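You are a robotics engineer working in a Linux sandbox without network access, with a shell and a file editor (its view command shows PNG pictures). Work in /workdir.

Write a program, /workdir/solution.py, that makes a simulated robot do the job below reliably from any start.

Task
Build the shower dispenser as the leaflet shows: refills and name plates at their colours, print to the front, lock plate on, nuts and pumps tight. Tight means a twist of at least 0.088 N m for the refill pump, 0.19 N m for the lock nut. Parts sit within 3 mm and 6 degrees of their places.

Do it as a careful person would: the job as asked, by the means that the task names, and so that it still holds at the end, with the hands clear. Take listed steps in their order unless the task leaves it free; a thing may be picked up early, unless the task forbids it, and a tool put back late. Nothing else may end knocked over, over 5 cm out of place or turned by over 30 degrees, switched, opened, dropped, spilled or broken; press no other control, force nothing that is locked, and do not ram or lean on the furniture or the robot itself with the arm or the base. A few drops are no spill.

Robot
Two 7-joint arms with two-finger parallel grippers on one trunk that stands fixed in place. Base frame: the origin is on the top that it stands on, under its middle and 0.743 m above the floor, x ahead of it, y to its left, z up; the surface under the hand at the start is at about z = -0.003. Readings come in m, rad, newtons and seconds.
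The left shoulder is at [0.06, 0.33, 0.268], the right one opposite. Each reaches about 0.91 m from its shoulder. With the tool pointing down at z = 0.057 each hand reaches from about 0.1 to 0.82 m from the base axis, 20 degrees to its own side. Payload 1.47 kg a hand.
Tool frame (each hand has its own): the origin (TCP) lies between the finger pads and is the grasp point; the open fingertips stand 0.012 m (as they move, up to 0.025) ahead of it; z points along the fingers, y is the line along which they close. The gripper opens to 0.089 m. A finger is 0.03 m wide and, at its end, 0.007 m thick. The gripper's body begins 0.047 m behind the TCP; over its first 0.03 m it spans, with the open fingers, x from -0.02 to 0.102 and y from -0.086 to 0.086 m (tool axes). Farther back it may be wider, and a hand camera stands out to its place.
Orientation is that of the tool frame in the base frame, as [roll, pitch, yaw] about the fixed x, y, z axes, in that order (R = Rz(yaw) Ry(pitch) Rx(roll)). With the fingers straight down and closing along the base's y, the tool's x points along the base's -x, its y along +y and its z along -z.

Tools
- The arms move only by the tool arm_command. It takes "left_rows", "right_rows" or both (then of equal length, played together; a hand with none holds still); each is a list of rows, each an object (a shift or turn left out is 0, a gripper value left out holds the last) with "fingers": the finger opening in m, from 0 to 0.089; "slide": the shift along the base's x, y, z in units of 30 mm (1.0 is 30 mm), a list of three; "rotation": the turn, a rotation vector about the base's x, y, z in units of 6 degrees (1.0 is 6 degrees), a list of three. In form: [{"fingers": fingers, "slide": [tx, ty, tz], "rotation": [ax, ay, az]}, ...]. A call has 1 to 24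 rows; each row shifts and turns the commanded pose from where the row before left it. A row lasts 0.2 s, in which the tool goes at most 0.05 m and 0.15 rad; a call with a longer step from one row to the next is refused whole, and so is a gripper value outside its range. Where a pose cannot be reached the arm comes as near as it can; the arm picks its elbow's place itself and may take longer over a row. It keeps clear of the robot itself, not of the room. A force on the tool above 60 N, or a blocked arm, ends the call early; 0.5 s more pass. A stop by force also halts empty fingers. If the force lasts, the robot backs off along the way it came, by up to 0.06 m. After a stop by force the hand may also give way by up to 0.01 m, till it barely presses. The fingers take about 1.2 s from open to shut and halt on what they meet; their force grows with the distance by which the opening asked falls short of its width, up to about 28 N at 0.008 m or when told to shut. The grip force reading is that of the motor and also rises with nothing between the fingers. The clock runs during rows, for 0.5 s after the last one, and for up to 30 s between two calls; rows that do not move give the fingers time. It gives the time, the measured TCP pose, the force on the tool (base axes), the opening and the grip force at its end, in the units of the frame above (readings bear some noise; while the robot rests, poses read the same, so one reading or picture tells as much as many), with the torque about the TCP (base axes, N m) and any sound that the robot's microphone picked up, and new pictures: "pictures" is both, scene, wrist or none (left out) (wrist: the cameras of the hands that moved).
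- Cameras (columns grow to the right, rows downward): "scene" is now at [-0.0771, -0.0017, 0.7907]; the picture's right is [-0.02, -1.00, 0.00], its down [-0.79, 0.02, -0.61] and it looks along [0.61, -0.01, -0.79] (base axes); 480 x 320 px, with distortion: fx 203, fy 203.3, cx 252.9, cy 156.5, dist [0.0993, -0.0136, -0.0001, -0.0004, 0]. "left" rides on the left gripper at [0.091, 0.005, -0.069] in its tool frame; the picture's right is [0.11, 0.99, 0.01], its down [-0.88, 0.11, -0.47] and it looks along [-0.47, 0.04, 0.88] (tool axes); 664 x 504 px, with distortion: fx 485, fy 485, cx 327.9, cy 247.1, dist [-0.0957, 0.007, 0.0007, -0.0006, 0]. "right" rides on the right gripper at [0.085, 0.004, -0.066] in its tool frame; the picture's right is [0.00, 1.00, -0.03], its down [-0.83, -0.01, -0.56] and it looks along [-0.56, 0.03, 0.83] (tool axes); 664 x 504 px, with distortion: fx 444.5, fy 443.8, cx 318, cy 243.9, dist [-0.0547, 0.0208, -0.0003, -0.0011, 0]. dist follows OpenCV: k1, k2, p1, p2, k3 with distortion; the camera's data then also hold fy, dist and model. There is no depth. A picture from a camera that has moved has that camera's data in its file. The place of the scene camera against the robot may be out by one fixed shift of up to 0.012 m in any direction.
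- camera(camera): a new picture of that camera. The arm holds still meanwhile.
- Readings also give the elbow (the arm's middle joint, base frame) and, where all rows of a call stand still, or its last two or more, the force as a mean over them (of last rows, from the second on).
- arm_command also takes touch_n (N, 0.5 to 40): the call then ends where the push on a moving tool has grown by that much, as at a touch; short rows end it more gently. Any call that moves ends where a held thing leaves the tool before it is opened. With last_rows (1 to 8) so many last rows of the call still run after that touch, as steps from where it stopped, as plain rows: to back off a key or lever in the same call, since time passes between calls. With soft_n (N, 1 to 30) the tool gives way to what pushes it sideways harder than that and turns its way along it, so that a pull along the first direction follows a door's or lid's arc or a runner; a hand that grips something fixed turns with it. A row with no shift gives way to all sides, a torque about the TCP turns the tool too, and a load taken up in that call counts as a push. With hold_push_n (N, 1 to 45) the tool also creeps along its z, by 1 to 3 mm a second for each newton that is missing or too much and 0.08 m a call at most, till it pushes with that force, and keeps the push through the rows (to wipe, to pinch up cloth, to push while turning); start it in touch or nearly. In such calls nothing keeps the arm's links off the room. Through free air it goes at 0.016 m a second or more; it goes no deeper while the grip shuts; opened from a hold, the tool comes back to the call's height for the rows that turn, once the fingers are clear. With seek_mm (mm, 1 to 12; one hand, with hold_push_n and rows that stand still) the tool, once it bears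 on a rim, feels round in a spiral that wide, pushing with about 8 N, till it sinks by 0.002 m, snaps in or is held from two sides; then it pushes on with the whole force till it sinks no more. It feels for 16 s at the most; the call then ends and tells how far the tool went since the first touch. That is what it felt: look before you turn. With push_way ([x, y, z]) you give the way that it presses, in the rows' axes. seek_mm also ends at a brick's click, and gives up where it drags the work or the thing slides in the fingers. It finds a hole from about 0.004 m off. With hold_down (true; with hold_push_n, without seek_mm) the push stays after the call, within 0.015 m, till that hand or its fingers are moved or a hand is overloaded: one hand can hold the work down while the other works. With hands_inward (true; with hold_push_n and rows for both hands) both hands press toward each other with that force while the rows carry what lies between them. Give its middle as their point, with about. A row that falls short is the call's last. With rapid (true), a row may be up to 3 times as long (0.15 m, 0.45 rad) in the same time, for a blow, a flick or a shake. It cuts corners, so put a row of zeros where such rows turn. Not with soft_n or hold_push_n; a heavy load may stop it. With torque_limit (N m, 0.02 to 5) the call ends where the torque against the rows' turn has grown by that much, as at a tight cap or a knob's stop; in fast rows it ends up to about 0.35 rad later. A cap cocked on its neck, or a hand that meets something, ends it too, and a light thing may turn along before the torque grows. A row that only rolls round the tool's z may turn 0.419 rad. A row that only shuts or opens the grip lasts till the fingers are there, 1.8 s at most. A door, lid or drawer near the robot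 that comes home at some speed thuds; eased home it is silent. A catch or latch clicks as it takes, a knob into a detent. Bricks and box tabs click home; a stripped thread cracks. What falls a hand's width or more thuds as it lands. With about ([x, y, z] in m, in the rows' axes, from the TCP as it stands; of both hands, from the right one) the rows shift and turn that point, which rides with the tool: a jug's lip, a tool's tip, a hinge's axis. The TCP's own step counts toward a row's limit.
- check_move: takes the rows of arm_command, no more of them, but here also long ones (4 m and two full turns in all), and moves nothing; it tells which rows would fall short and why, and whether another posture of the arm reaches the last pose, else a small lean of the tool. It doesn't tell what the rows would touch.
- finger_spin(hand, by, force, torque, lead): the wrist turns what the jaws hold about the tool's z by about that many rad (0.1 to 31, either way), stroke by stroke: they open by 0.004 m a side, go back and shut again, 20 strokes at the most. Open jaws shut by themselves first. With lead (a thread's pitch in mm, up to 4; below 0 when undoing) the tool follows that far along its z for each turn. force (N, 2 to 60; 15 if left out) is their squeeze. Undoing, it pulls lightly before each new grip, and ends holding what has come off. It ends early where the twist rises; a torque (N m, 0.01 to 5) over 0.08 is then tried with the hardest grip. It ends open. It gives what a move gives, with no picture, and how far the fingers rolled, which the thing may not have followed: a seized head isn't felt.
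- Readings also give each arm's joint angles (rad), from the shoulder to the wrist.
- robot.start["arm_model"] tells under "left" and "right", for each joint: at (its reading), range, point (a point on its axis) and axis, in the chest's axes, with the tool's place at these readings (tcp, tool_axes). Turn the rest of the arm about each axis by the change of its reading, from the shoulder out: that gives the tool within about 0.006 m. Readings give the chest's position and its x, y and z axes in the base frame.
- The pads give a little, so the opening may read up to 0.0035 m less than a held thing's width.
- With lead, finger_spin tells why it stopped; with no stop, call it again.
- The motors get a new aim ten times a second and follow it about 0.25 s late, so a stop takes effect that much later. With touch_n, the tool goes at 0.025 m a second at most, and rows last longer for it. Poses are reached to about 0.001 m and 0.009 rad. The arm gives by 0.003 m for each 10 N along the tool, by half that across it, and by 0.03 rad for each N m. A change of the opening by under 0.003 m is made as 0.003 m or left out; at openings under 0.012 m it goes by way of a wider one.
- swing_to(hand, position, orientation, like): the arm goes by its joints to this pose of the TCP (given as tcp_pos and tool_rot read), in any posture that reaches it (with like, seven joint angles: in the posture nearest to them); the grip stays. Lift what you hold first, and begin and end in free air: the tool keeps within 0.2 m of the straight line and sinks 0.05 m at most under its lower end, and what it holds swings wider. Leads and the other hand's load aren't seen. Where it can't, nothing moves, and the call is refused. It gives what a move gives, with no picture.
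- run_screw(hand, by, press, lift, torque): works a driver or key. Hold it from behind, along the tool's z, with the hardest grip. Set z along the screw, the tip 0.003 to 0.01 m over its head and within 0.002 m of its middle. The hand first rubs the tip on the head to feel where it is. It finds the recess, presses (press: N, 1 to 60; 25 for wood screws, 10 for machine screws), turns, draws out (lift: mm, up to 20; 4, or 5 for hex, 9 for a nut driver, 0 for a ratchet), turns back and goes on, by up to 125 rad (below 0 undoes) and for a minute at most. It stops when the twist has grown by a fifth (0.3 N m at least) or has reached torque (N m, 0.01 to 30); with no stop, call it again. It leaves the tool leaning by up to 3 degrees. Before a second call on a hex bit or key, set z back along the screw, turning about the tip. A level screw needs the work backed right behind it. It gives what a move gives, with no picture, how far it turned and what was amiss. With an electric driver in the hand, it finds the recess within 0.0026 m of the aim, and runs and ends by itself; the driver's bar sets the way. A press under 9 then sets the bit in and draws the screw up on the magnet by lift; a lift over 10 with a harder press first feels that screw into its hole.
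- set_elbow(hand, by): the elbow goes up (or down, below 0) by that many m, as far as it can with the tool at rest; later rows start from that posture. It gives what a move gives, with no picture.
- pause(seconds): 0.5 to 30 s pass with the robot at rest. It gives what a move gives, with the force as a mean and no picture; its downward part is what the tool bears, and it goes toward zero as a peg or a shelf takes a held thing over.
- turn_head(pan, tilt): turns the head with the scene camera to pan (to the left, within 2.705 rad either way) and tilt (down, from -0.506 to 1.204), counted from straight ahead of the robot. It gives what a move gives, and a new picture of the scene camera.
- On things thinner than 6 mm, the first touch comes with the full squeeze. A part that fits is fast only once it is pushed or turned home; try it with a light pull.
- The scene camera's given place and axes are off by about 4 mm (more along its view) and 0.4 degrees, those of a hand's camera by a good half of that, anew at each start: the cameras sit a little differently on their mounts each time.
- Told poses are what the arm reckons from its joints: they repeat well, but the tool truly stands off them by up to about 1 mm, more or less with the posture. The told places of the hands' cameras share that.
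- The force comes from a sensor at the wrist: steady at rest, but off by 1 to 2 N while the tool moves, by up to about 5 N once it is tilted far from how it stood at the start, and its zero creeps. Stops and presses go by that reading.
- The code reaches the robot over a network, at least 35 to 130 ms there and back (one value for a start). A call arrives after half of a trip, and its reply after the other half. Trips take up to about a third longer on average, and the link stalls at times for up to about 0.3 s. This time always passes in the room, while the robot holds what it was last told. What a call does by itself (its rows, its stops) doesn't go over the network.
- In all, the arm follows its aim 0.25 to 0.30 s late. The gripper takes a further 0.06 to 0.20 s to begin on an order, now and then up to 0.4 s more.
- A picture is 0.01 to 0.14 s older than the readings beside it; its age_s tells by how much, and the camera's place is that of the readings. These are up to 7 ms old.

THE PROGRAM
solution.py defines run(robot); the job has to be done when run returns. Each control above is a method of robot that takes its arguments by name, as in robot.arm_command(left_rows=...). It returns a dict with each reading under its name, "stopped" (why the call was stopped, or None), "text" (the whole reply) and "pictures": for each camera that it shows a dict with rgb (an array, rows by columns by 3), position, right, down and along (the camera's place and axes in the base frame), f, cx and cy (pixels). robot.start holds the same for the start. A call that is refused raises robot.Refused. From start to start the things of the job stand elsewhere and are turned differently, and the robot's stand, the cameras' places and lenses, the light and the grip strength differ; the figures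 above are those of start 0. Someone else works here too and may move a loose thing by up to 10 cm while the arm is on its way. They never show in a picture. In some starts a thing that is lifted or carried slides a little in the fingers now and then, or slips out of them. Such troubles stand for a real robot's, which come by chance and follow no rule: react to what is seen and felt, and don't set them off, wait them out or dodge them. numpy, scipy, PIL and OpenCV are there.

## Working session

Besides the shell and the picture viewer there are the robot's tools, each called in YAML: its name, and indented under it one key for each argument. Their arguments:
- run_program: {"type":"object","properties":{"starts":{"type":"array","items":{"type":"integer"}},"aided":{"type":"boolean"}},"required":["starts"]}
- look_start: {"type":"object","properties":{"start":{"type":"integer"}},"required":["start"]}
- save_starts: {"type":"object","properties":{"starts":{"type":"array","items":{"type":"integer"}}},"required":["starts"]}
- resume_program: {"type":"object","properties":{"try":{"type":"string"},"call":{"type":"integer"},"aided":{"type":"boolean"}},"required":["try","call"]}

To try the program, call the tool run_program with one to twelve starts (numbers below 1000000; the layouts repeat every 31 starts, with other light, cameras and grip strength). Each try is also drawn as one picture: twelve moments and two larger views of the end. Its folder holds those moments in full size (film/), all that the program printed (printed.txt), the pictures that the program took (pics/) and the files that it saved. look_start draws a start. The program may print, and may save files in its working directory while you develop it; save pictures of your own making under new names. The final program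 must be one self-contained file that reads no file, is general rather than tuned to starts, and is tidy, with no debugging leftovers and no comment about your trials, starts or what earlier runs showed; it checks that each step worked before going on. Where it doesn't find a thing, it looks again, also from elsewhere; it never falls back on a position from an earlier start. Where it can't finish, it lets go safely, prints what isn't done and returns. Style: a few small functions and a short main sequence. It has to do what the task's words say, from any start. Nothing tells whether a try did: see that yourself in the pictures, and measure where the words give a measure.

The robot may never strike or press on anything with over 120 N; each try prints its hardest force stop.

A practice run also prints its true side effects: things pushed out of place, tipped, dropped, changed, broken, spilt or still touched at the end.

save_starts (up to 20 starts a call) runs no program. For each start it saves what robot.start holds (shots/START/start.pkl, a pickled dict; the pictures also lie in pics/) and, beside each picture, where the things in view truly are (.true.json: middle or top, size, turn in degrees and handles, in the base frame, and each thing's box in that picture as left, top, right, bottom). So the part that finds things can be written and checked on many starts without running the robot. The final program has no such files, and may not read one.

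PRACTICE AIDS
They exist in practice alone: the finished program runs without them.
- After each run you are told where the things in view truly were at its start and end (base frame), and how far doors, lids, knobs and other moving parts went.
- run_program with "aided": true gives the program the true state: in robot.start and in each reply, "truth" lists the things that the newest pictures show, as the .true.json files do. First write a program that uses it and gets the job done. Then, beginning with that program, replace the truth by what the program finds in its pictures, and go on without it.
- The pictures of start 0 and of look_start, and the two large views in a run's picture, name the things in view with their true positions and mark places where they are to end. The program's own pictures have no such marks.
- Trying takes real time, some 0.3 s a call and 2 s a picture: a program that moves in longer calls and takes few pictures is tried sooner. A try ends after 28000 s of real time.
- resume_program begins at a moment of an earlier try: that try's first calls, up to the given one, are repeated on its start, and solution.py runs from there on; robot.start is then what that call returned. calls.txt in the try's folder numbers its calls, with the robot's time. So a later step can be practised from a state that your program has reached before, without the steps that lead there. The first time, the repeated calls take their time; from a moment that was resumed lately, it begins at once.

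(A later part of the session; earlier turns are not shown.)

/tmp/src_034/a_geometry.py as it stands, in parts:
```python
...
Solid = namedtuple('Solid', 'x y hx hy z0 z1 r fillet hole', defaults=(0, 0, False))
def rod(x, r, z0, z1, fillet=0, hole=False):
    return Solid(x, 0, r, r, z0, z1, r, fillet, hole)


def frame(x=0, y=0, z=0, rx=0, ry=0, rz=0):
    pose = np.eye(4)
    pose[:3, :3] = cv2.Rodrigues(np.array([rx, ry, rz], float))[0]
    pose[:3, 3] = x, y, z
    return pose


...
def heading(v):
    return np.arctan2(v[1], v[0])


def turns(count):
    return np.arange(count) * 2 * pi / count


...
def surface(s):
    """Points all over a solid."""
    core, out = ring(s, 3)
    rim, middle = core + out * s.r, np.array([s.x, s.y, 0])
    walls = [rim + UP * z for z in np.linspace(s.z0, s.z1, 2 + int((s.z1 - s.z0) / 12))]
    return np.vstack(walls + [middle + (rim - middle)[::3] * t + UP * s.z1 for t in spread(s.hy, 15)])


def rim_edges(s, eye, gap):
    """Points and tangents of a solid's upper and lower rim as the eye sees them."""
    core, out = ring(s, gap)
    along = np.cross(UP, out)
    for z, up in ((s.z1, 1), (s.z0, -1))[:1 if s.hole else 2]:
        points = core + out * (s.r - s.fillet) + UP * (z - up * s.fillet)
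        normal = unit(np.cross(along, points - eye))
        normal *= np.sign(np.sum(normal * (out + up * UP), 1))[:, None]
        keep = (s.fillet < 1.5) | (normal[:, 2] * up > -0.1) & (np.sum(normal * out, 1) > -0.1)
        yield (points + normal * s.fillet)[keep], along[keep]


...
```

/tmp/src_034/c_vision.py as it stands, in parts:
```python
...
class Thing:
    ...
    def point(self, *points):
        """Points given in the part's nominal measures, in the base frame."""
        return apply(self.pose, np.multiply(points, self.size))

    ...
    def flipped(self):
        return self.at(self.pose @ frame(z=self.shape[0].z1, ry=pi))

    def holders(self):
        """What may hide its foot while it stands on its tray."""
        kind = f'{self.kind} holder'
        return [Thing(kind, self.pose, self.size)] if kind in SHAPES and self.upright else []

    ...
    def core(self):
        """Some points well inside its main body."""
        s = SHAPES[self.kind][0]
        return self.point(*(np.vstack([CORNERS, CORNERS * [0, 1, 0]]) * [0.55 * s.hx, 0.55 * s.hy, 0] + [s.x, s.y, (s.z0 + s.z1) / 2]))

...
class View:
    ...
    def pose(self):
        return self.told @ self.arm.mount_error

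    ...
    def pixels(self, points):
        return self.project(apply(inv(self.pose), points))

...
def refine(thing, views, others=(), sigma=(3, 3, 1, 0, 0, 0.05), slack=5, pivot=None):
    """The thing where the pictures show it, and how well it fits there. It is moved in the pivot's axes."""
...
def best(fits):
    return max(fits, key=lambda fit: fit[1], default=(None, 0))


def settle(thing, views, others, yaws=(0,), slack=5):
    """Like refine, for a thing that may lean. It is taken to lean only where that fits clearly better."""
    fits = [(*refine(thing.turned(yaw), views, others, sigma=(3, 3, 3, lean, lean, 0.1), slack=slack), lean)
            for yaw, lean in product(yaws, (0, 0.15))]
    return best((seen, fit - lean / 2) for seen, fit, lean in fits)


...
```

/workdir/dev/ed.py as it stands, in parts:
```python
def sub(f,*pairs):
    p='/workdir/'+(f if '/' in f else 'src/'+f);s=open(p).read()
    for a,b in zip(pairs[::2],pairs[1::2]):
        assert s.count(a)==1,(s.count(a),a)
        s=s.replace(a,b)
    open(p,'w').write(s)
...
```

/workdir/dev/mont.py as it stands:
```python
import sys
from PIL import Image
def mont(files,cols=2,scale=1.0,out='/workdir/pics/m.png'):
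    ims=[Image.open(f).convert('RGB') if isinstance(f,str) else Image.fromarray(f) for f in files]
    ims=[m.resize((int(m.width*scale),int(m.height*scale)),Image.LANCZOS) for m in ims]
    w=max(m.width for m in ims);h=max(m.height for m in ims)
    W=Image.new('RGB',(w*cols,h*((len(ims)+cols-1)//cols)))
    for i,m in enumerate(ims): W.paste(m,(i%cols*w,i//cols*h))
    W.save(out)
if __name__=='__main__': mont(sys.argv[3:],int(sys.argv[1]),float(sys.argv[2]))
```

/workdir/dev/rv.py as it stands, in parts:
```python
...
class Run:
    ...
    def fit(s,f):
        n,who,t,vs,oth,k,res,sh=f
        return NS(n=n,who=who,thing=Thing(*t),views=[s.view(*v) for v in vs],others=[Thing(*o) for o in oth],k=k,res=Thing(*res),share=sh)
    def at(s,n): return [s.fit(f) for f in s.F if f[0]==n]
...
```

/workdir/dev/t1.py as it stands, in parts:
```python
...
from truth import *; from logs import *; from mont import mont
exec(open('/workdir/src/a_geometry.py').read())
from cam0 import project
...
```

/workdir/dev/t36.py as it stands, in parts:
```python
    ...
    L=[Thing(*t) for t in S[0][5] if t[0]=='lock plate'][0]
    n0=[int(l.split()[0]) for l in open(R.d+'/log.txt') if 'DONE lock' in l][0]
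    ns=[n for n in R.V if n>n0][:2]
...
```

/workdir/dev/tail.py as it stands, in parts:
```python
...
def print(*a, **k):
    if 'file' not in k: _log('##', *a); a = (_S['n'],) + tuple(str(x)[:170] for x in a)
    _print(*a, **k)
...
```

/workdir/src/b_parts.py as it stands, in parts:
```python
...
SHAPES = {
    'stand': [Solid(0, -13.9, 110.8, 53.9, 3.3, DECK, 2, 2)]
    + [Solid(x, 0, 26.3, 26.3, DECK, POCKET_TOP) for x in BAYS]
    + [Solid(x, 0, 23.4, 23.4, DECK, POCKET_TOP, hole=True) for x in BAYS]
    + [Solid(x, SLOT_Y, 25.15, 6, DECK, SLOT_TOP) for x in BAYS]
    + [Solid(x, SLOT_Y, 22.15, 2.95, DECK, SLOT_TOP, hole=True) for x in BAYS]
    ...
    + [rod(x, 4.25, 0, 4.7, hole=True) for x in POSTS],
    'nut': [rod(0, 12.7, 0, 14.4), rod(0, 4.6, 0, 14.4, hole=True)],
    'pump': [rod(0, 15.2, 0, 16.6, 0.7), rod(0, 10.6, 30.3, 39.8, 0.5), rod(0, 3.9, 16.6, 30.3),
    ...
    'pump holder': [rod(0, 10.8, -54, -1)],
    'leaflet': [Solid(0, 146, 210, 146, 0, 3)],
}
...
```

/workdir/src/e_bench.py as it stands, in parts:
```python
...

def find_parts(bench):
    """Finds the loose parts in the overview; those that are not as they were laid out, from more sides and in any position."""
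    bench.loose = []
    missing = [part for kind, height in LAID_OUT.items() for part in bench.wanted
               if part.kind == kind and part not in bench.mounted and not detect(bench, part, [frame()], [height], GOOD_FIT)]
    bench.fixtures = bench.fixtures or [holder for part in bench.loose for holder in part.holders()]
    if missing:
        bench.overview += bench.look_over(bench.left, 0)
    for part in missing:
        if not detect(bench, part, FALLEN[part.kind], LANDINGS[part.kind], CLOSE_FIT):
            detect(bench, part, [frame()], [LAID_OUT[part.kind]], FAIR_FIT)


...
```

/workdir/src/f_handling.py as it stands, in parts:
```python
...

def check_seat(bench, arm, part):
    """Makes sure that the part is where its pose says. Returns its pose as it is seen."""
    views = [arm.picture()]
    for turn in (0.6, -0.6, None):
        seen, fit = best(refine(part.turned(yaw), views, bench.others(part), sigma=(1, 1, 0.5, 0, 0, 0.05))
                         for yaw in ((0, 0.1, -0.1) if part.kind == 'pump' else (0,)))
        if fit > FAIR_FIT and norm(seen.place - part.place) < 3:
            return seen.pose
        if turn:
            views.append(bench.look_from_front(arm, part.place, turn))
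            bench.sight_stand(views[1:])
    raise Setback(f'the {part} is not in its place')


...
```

View /workdir/pics/m.png

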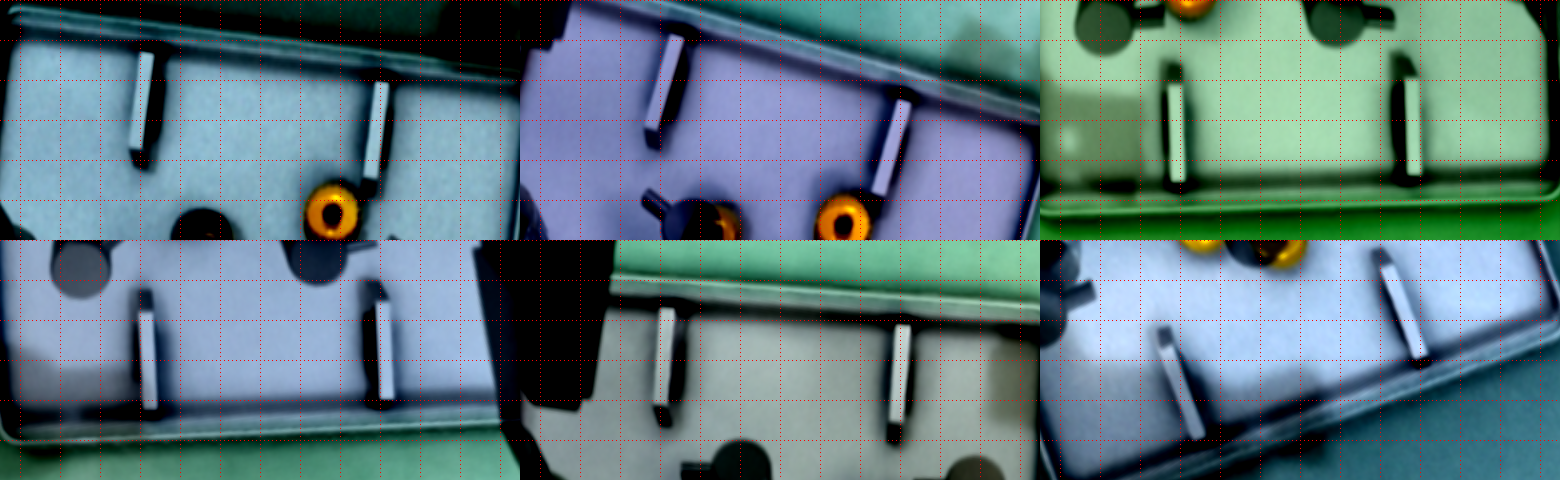

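```bash
cd /workdir && PYTHONPATH=dev python3 -B - <<'E'
from ed import *
sub('b_parts.py',"""    'leaflet':""","""    'rails': [Solid(x, 0, 6, 28, -12, 0) for x in (-59, 59)],
    'leaflet':""")
sub('e_bench.py',"""    bench.fixtures = bench.fixtures or [holder for part in bench.loose for holder in part.holders()]
""","""    bench.fixtures = bench.fixtures or fixtures_under(bench.loose)
""","""def find_parts(bench):""","""def fixtures_under(parts):
    \"\"\"What the laid-out parts rest in or on. The rails under the lock plate run across the row of pumps.\"\"\"
    row = [part.place for part in parts if part.kind == 'pump']
    return [holder for part in parts for holder in part.holders()] + [
        Thing('rails', frame(*part.place, rz=heading(row[1] - row[0])), part.size)
        for part in parts if part.kind == 'lock plate' and len(row) > 1]


def find_parts(bench):""")
E
./build.sh; sh dev/lg.sh 040_10 338 700 140 | grep -E "FIT (insp|pick|detect).* nut|SETB|SURV|PLAN" | head -40; python3 -B dev/rv.py 040_10 388 v385 040_12 421
```

```text
1524 solution.py
340 676 SETBACK call<grip the brass nut slipped out of the fingers
372 718 FIT detect<find_parts<take_stock brass nut 0.72 [532.6 265.7 1.5] [-0. 0.] d [0.6 -0.3 0.4] [0. 0. -0.]
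372 718 FIT detect<find_parts<take_stock brass nut 0.60 [304. 103.7 1.6] [-0.2 0. ] d [2. 3.7 0.5] [0. 0. -0.2]
381 749 FIT detect<find_parts<take_stock brass nut 0.57 [305.5 103.3 5.9] [0.1 0. ] d [-2.5 3.3 -5.8] [0. 0. 0.1]
381 749 SURVEY ['pump', 'pump', 'pump', 'brass nut', 'brass nut'] dt42
388 791 FIT inspect brass nut 0.51 [305.3 104.5 3.2] [7. 0.] d [-0.3 1.2 -2.7] [0. 0. 0.]
388 791 FIT inspect brass nut 0.52 [305.6 101. 0.1] [7.1 0. ] d [0.1 -2.3 -5.8] [0. 0. 0.1]
388 791 FIT inspect brass nut 0.52 [305.6 101. 0.1] [7.1 0. ] d [0.1 -2.3 -5.8] [0. 0. 0.1]
388 791 SETBACK confirm<inspect the brass nut is not where it was expected
418 829 FIT detect<find_parts<take_stock brass nut 0.69 [533.1 265.6 1.8] [0. 0.] d [1.1 -0.4 0.7] [0. 0. 0.]
418 829 FIT detect<find_parts<take_stock brass nut 0.50 [339.7 -498.8 -0.9] [0. 0.] d [1.7 1.2 -2. ] [0. 0. 0.]
427 860 FIT detect<find_parts<take_stock brass nut 0.57 [288.6 -502.3 0. ] [0. 0.] d [0.6 -0.3 -0. ] [0. 0. 0.]
427 860 SURVEY ['pump', 'pump', 'pump', 'brass nut', 'brass nut'] dt42
434 902 FIT inspect brass nut 0.04 [288.3 -503.1 0.7] [0. 0.] d [-0.3 -0.8 0.6] [0. 0. 0.]
434 902 FIT inspect brass nut 0.05 [288.3 -503.1 0.7] [-6.9 0. ] d [-0.3 -0.9 0.7] [0. 0. 0.]
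434 902 FIT inspect brass nut 0.05 [288.3 -503.1 0.7] [-6.9 0. ] d [-0.3 -0.9 0.7] [0. 0. 0.]
434 902 SETBACK confirm<inspect the brass nut is not where it was expected
462 938 FIT detect<find_parts<take_stock brass nut 0.76 [532.7 265.6 2. ] [0.1 0. ] d [2.7 1.6 0.9] [0. 0. 0.1]
462 938 FIT detect<find_parts<take_stock brass nut 0.50 [339.9 -498.5 -1.1] [0. 0.] d [1.9 1.5 -2.2] [0. 0. 0.]
471 970 FIT detect<find_parts<take_stock brass nut 0.55 [340.3 -497.2 -0.7] [0. 0.] d [0.3 0.8 -0.8] [0. 0. 0.]
471 970 FIT detect<find_parts<take_stock brass nut 0.51 [291. -483.4 -1.4] [-0. 0.] d [-1. 2.6 -2.5] [0. 0. -0.]
471 970 SURVEY ['pump', 'pump', 'pump', 'brass nut', 'brass nut'] dt46
478 1012 FIT inspect brass nut 0.10 [297.1 -479.6 -3.6] [0.1 0. ] d [6.1 3.9 -2.2] [0. 0. 0.2]
478 1012 FIT inspect brass nut 0.03 [312.2 -474.4 -4.1] [-6.5 0. ] d [21.2 9. -2.7] [0. 0. 0.4]
478 1012 FIT inspect brass nut 0.10 [297.1 -479.6 -3.6] [0.1 0. ] d [6.1 3.9 -2.2] [0. 0. 0.2]
478 1012 SETBACK confirm<inspect the brass nut is not where it was expected
506 1049 FIT detect<find_parts<take_stock brass nut 0.72 [532.7 265.6 1.8] [0. 0.] d [0.7 -0.4 0.7] [0. 0. 0.]
506 1049 FIT detect<find_parts<take_stock brass nut 0.52 [315.1 -507.8 0.4] [-0. 0.] d [1.1 0.2 -0.7] [0. 0. -0.]
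515 1079 FIT detect<find_parts<take_stock brass nut 0.56 [365.1 -441.6 13.4] [81.1 90. ] d [-0.9 0.4 -0.1] [0. -0. -3.6]
515 1079 SURVEY ['pump', 'pump', 'pump', 'brass nut', 'brass nut'] dt42
521 1117 FIT inspect brass nut 0.65 [532.2 266. 0.7] [-6.9 0. ] d [-0.6 0.4 -1.1] [0. 0. -0.]
521 1117 FIT inspect brass nut 0.72 [532.4 265.6 0.6] [0.1 3. ] d [-0.4 -0. -1.2] [-3. 0. 0.]
521 1117 FIT inspect brass nut 0.65 [532.2 266. 0.7] [-6.9 0. ] d [-0.6 0.4 -1.1] [0. 0. -0.]
521 1117 PLAN ('left', 'brass nut', array([105. , 11.5]), [(array([9.3, 51.5]), '1.7'), (array([11.9, 51.5]), '-2.2')]) dt0.9
526 1135 FIT pick brass nut 0.78 [532.3 265.5 0.7] [-6.9 0. ] d [0.2 -0.5 0. ] [0. 0. 0.]
621 1332 FIT inspect brass nut 0.36 [365.8 -442.9 15.9] [70.8 90. ] d [0.7 -1.3 2.5] [0. -0. -3.4]
621 1332 FIT inspect brass nut 0.42 [362.6 -430.4 5.7] [69.2 72.1] d [-2.5 11.2 -7.8] [-3.8 -17.6 -5.2]
621 1332 FIT inspect brass nut 0.36 [365.8 -442.9 15.9] [70.8 90. ] d [0.7 -1.3 2.5] [0. -0. -3.4]
621 1332 SETBACK confirm<inspect the brass nut is not where it was expected
651 1371 FIT detect<find_parts<take_stock brass nut 0.61 [339.6 -498.9 -0.7] [-0. 3.9] d [1.6 1.1 -1.8] [-2.9 2.5 0. ]Traceback (most recent call last):
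  File "/workdir/dev/rv.py", line 43, in <module>
    if a[0]=='v': ims.append(cv2.resize(R.view(int(a[1:])).lens['rgb'],(500,380),interpolation=cv2.INTER_AREA));continue
                                        ~~~~~~^^^^^^^^^^^^
  File "/workdir/dev/rv.py", line 19, in view
    _,pic,png,name,pose,w,tr=s.V[n]
                             ~~~^^^
KeyError: 385
```

View /workdir/pics/m.png

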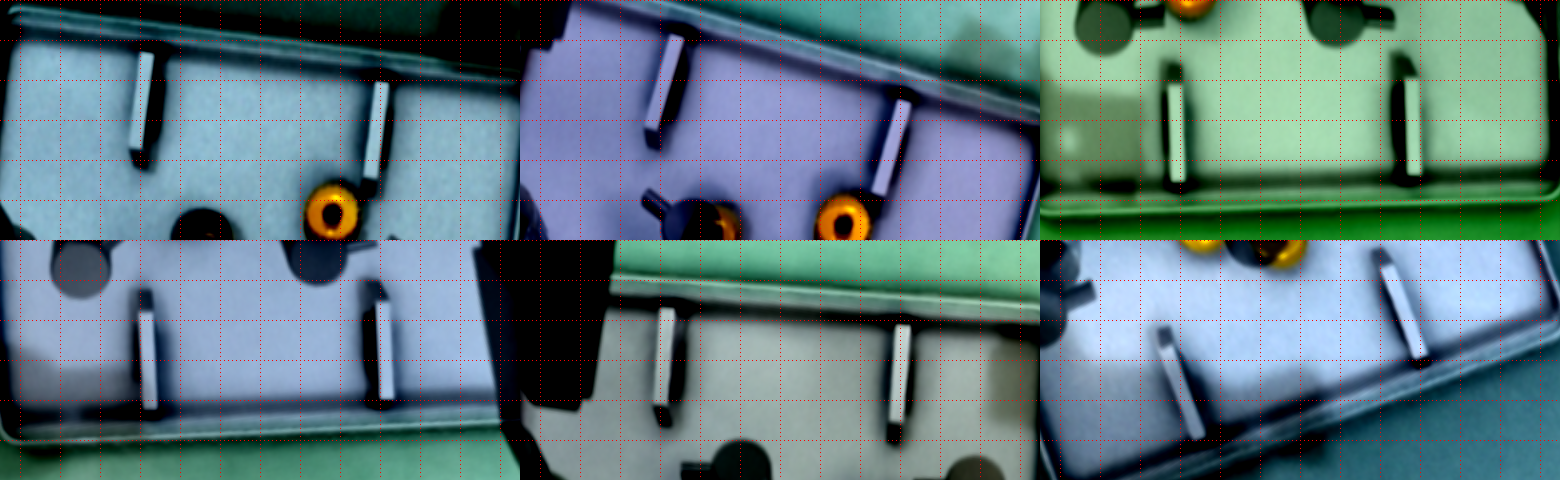

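```bash
cd /workdir && grep -c fixtures_under src/e_bench.py && python3 -B dev/rv.py 040_10 388 v388 040_12 421
```

```text
2
```

View /workdir/pics/m.png

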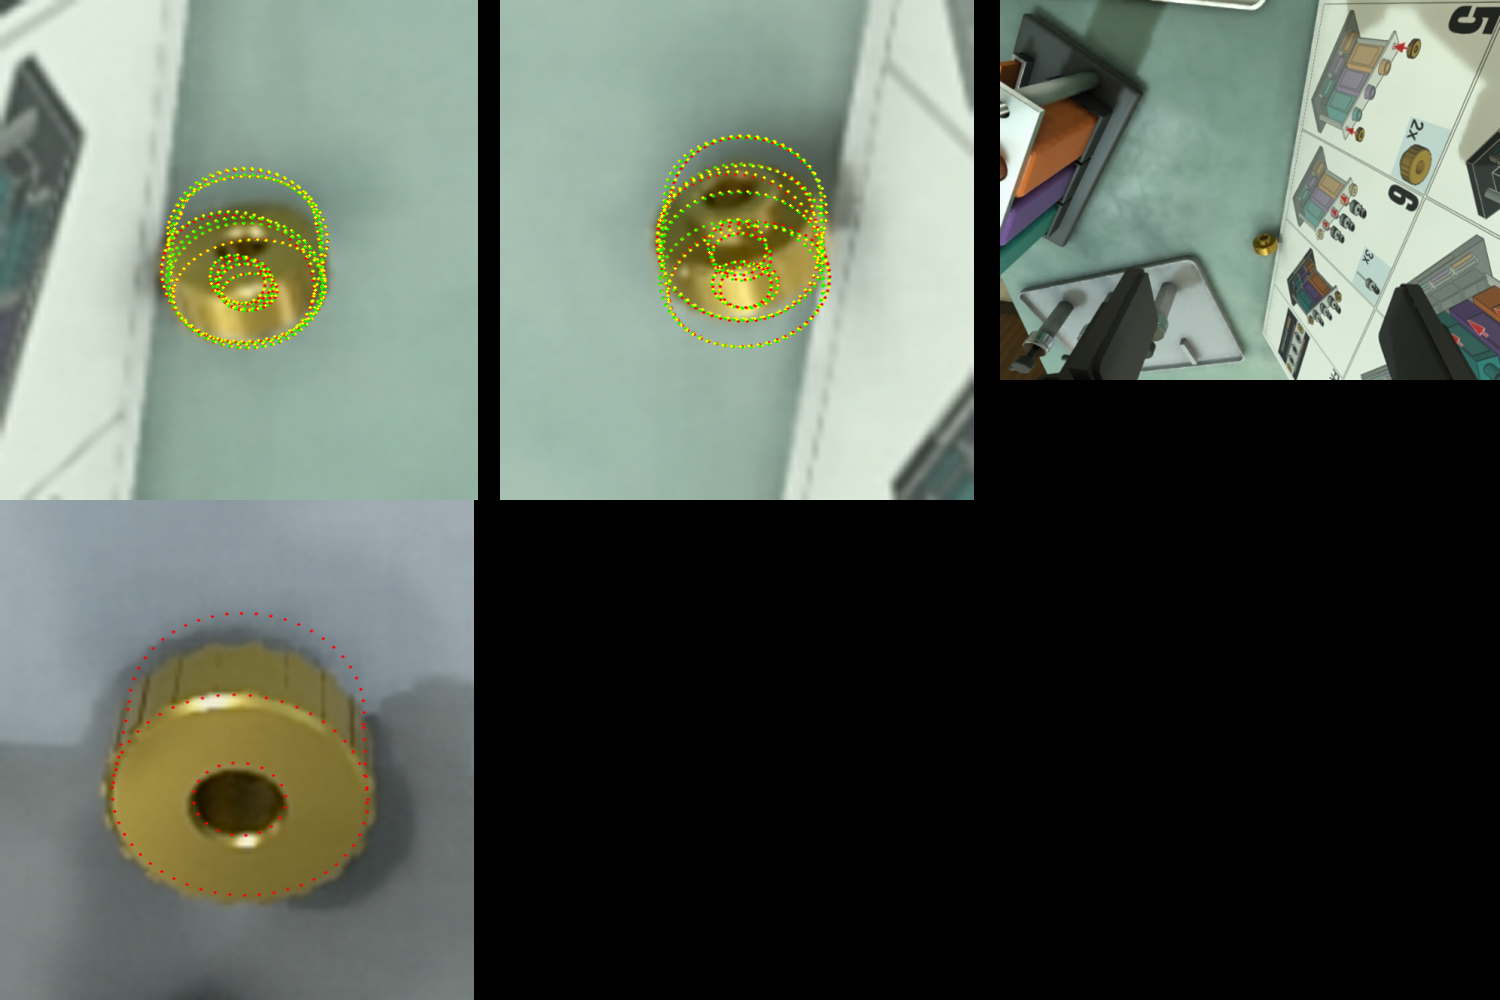

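```bash
cd /workdir/dev && cat > t37.py <<'E'
from rv import *
ims=[]
def crop(v,p,r=26):
    c=v.pixels(p[None])[0];h=int(r*v.lens['f']/norm(v.pose[:3,3]-p))
    im=cv2.getRectSubPix(v.lens['rgb'],(2*h,2*h),tuple(map(float,c)))
    return cv2.resize((255*(im/255)**0.75).astype(np.uint8),(250,250),interpolation=cv2.INTER_CUBIC)
for name in sys.argv[1:]:
    R=Run(name);n0=[int(l.split()[0]) for l in open(R.d+'/log.txt') if 'DEVDROP brass' in l][0]
    seen=set()
    for f in R.F:
        if f[0]>n0 and f[2][0]=='nut' and f[0] not in seen and ('check_seat' in f[1] or 'inspect' in f[1] and not 190<f[6][1][1,3]<340):
            seen.add(f[0]);F=R.fit(f)
            im=crop(F.views[0],F.res.core().mean(0));cv2.putText(im,'%s %d %s'%(name,f[0],f[1][:5]),(3,15),0,0.5,(255,0,0));ims.append(im)
mont(ims[:24],6)
E
python3 -B t37.py 040_5 040_7 040_8 040_12 040_14
```

```text
(no output)
```

View /workdir/pics/m.png

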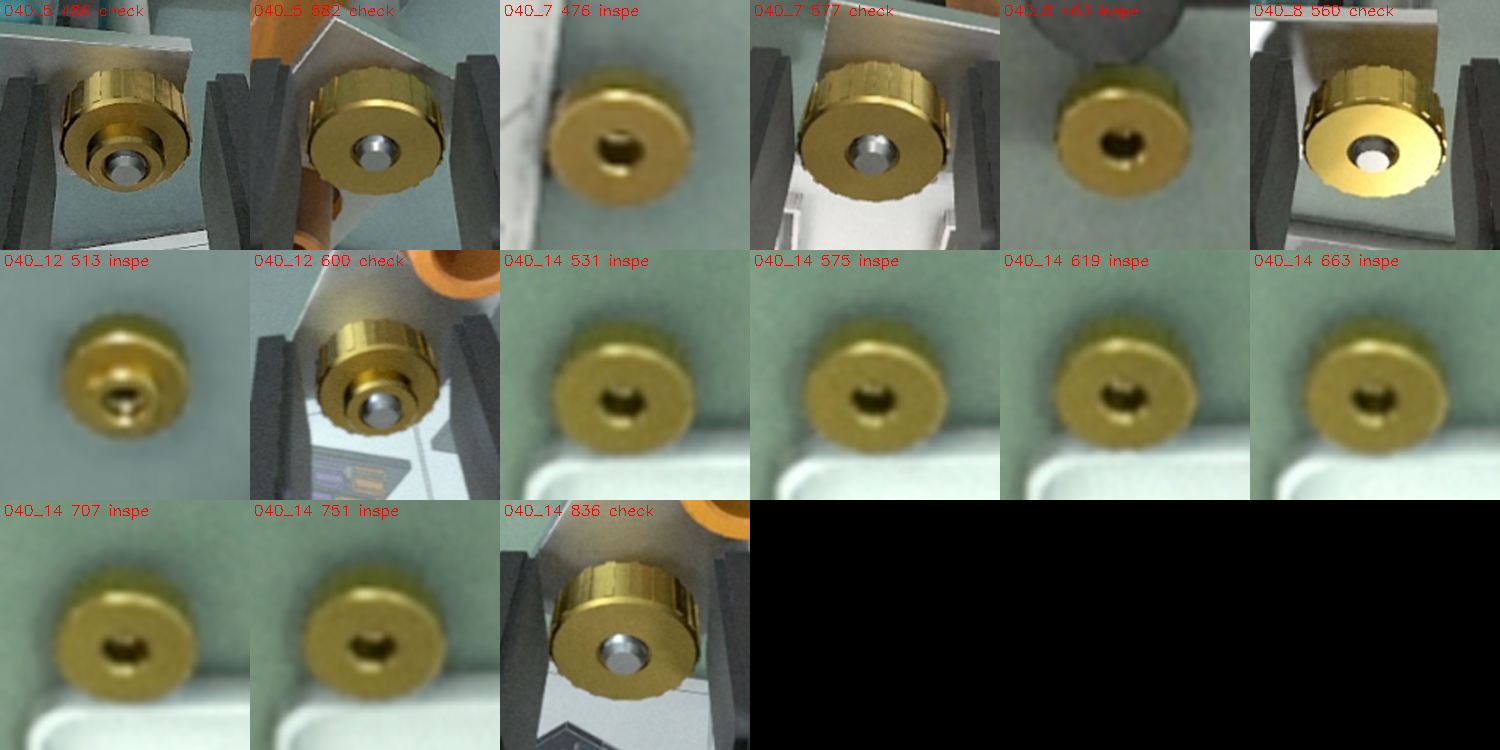

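```bash
cd /workdir/dev && cat > t38.py <<'E'
from rv import *
import glob
ims=[]
def crop(v,p,r=22):
    c=v.pixels(p[None])[0];h=int(r*v.lens['f']/norm(v.pose[:3,3]-p))
    im=cv2.getRectSubPix(v.lens['rgb'],(2*h,2*h),tuple(map(float,c)))
    return cv2.resize((255*(im/255)**0.75).astype(np.uint8),(120,120),interpolation=cv2.INTER_AREA)
for d in sorted(glob.glob('../runs/02[4-8]_*')+glob.glob('../runs/034_*')):
    name=d[8:].replace('start','')
    try: R=Run(name)
    except Exception: continue
    seen=set()
    for f in R.F:
        if f[2][0]=='nut' and f[0] not in seen and 'check_seat' in f[1]:
            seen.add(f[0]);F=R.fit(f)
            im=crop(F.views[0],F.res.core().mean(0));cv2.putText(im,name,(3,12),0,0.4,(255,0,0));ims.append(im)
print(len(ims));mont(ims,12)
E
python3 -B t38.py
```

```text
47
```

View /workdir/pics/m.png

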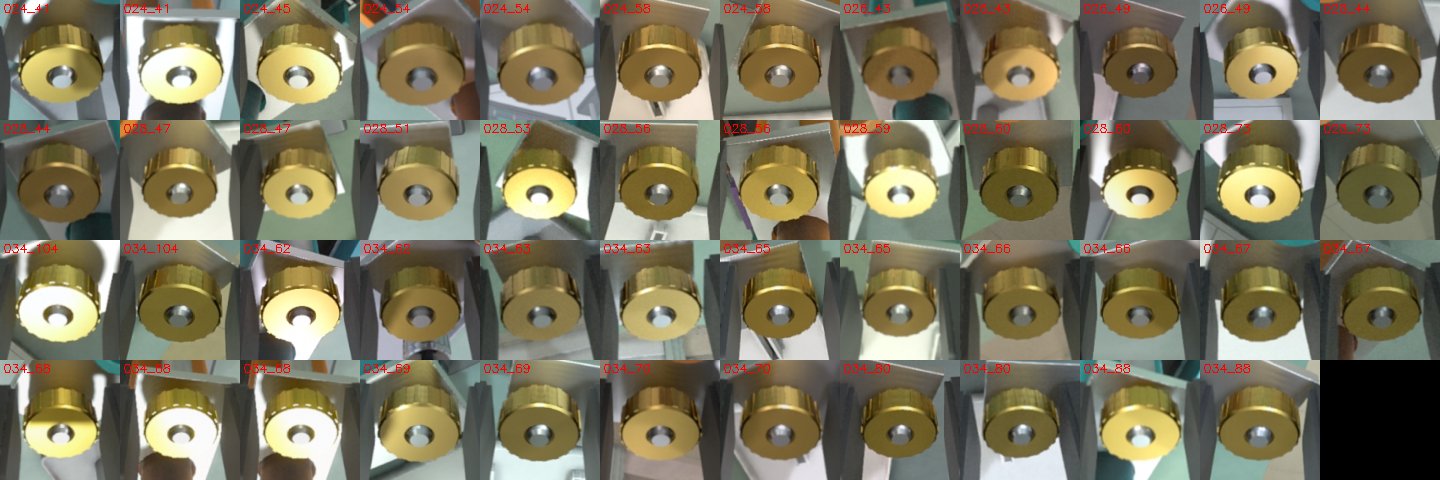

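```bash
cd /workdir && PYTHONPATH=dev python3 -B - <<'E'
from ed import *
sub('a_geometry.py',"""    for z, up in ((s.z1, 1), (s.z0, -1))[:1 if s.hole else 2]:
""","""    rims = (s.z1, 1), (s.z0, -1)
    for z, up in [rims[int(eye[2] < s.z0)]] if s.hole else rims:
""")
E
./build.sh; cd dev; cat > t39.py <<'E'
from rv import *
import rv
up=[];dn=[]
for name in ('034_62','034_65','034_66','034_68','034_80','040_12'):
    R=Run(name);up+=[R.fit(f) for f in R.F if f[2][0]=='nut' and f[1].startswith('pick') and f[0]<480][:2]
for name,ns in (('040_5',[486]),('040_12',[600])):
    R=Run(name);dn+=[R.fit(f) for f in R.F if f[2][0]=='nut' and f[0] in ns][:1]
def score(p,flip):
    r,zs,rb,rh,fl=p;rv.SHAPES['nut']=[rod(0,r,zs,14.4,fl),rod(0,rb,0,zs,fl),rod(0,rh,0,14.4,hole=True)]
    o=[refine(F.res.flipped() if flip else F.res,F.views,[],sigma=(2,2,0.3,0,0,0),slack=2)[1] for F in (dn if flip else up)]
    return np.round([np.mean(o),np.min(o)],2).tolist()
p=[12.9,4.8,7,4.6,0.0]
for i,vals in enumerate(([12.6,12.9,13.2],[4,4.5,5,5.5],[6,6.5,7,7.5],[4.2,4.6,5],[0,0.5,1])):
    for v in vals:
        q=list(p);q[i]=v;print(i,v,score(q,0),score(q,1))
E
python3 -B t39.py
```

```text
1525 solution.py
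0 12.6 [0.6600000262260437, 0.5099999904632568] [0.6899999976158142, 0.6899999976158142]
0 12.9 [0.699999988079071, 0.5299999713897705] [0.699999988079071, 0.6600000262260437]
0 13.2 [0.7200000286102295, 0.6299999952316284] [0.6899999976158142, 0.6800000071525574]
1 4 [0.7300000190734863, 0.4699999988079071] [0.6299999952316284, 0.5899999737739563]
1 4.5 [0.7200000286102295, 0.5099999904632568] [0.6800000071525574, 0.6399999856948853]
1 5 [0.6899999976158142, 0.5400000214576721] [0.6800000071525574, 0.6700000166893005]
1 5.5 [0.6700000166893005, 0.5400000214576721] [0.6600000262260437, 0.6499999761581421]
2 6 [0.699999988079071, 0.5299999713897705] [0.6000000238418579, 0.6000000238418579]
2 6.5 [0.699999988079071, 0.5299999713897705] [0.6299999952316284, 0.6200000047683716]
2 7 [0.699999988079071, 0.5299999713897705] [0.699999988079071, 0.6600000262260437]
2 7.5 [0.699999988079071, 0.5299999713897705] [0.75, 0.699999988079071]
3 4.2 [0.6899999976158142, 0.6000000238418579] [0.6700000166893005, 0.6399999856948853]
3 4.6 [0.699999988079071, 0.5299999713897705] [0.699999988079071, 0.6600000262260437]
3 5 [0.7099999785423279, 0.550000011920929] [0.6800000071525574, 0.6200000047683716]
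4 0 [0.699999988079071, 0.5299999713897705] [0.699999988079071, 0.6600000262260437]
4 0.5 [0.6800000071525574, 0.5400000214576721] [0.6399999856948853, 0.6000000238418579]
4 1 [0.6100000143051147, 0.5099999904632568] [0.6299999952316284, 0.5199999809265137]
```

```bash
cd /workdir && PYTHONPATH=dev python3 -B - <<'E'
from ed import *
sub('b_parts.py',"[rod(0, 12.7, 0, 14.4), rod(0, 4.6, 0, 14.4, hole=True)]","[rod(0, 13, 4.6, 14.4), rod(0, 7.5, 0, 4.6), rod(0, 4.6, 0, 14.4, hole=True)]")
E
./build.sh; cd dev; cat > t40.py <<'E'
from rv import *
import glob
def tumbled(part,tilt,yaw):
    mid=part.point((0,0,7.2))[0];ground=part.surface()[:,2].min()
    t=part.at(frame(*mid,rz=yaw)@frame(rx=tilt)@frame(z=-7.2*part.size))
    return t.at(frame(z=ground-t.surface()[:,2].min())@t.pose)
for d in sorted(glob.glob('../runs/034_*')+glob.glob('../runs/040_*'))[int(sys.argv[1])::2]:
    name=d[8:].replace('start','');R=Run(name);seen=set()
    for f in R.F:
        if f[2][0]=='nut' and f[0] not in seen and f[1].startswith('inspect') and f[2][1][1,3]>-400 and len(seen)<4:
            seen.add(f[0]);F=R.fit(f);t0=time.time()
            o=[best(settle(tumbled(F.thing,tilt,yaw),F.views,F.others,(0,),5) for yaw in turns(n)) for tilt,n in ((0,3),(pi,3),(pi/2,12))]
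            print(name,f[0],'old %.2f'%f[7],' '.join('%.2f'%x[1] for x in o),'*'*int(np.argmax([x[1] for x in o])),'%.1fs'%(time.time()-t0))
E
python3 -B t40.py 0 > /tmp/o1 & python3 -B t40.py 1 > /tmp/o2; wait; cat /tmp/o1 /tmp/o2 | sort | paste - -
```

```text
1525 solution.py
034_104 316 old 0.70 0.84 0.58 0.54  3.5s	034_104 322 old 0.80 0.88 0.61 0.58  3.4s
034_104 415 old 0.66 0.84 0.57 0.54  3.3s	034_104 421 old 0.68 0.83 0.56 0.53  3.2s
034_62 380 old 0.81 0.89 0.59 0.54  3.4s	034_62 426 old 0.74 0.88 0.59 0.54  3.3s
034_62 515 old 0.68 0.81 0.59 0.66  3.3s	034_63 308 old 0.65 0.78 0.58 0.63  3.1s
034_63 398 old 0.68 0.85 0.59 0.53  3.4s	034_65 298 old 0.71 0.83 0.60 0.59  3.6s
034_65 409 old 0.67 0.81 0.57 0.56  3.6s	034_65 454 old 0.69 0.80 0.55 0.57  3.5s
034_65 500 old 0.67 0.79 0.58 0.58  3.4s	034_66 301 old 0.70 0.88 0.61 0.60  3.2s
034_66 421 old 0.76 0.87 0.57 0.55  3.2s	034_67 301 old 0.75 0.89 0.59 0.65  3.3s
034_67 348 old 0.76 0.87 0.60 0.64  3.3s	034_67 448 old 0.70 0.86 0.59 0.61  3.2s
034_68 309 old 0.71 0.86 0.61 0.60  3.2s	034_68 412 old 0.69 0.85 0.59 0.56  3.4s
034_69 298 old 0.72 0.77 0.51 0.52  3.3s	034_69 392 old 0.76 0.81 0.56 0.49  3.3s
034_70 301 old 0.67 0.84 0.56 0.50  3.7s	034_70 395 old 0.71 0.78 0.52 0.51  3.4s
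034_80 341 old 0.64 0.81 0.56 0.60  3.3s	034_80 443 old 0.72 0.86 0.58 0.58  3.3s
034_88 305 old 0.70 0.84 0.58 0.56  3.3s	034_88 350 old 0.70 0.85 0.57 0.63  3.3s
034_88 398 old 0.64 0.78 0.56 0.61  3.2s	034_88 404 old 0.70 0.79 0.54 0.55  3.2s
040_10 328 old 0.66 0.83 0.56 0.60  3.3s	040_10 388 old 0.47 0.59 0.58 0.78 ** 3.3s
040_10 521 old 0.63 0.76 0.58 0.58  3.4s	040_10 760 old 0.20 0.42 0.40 0.46 ** 3.4s
040_12 318 old 0.79 0.84 0.57 0.58  3.4s	040_12 416 old 0.75 0.82 0.56 0.62  3.4s
040_12 462 old 0.72 0.85 0.59 0.70  3.4s	040_12 513 old 0.72 0.82 0.88 0.65 * 3.2s
040_14 386 old 0.64 0.84 0.57 0.59  3.3s	040_14 481 old 0.68 0.82 0.61 0.59  3.3s
040_14 531 old 0.63 0.77 0.50 0.58  3.4s	040_14 575 old 0.75 0.81 0.51 0.57  3.3s
040_5 307 old 0.74 0.86 0.56 0.59  3.6s	040_5 354 old 0.76 0.87 0.57 0.54  3.5s
040_5 404 old 0.66 0.85 0.86 0.70 * 3.6s	040_5 495 old 0.69 0.82 0.51 0.63  3.4s
040_7 317 old 0.71 0.80 0.49 0.55  3.5s	040_7 425 old 0.77 0.82 0.54 0.52  3.6s
040_7 476 old 0.80 0.93 0.58 0.61  3.4s	040_8 313 old 0.83 0.90 0.59 0.57  3.3s
040_8 412 old 0.78 0.87 0.56 0.59  3.3s	040_8 463 old 0.75 0.89 0.58 0.57  3.2s
```

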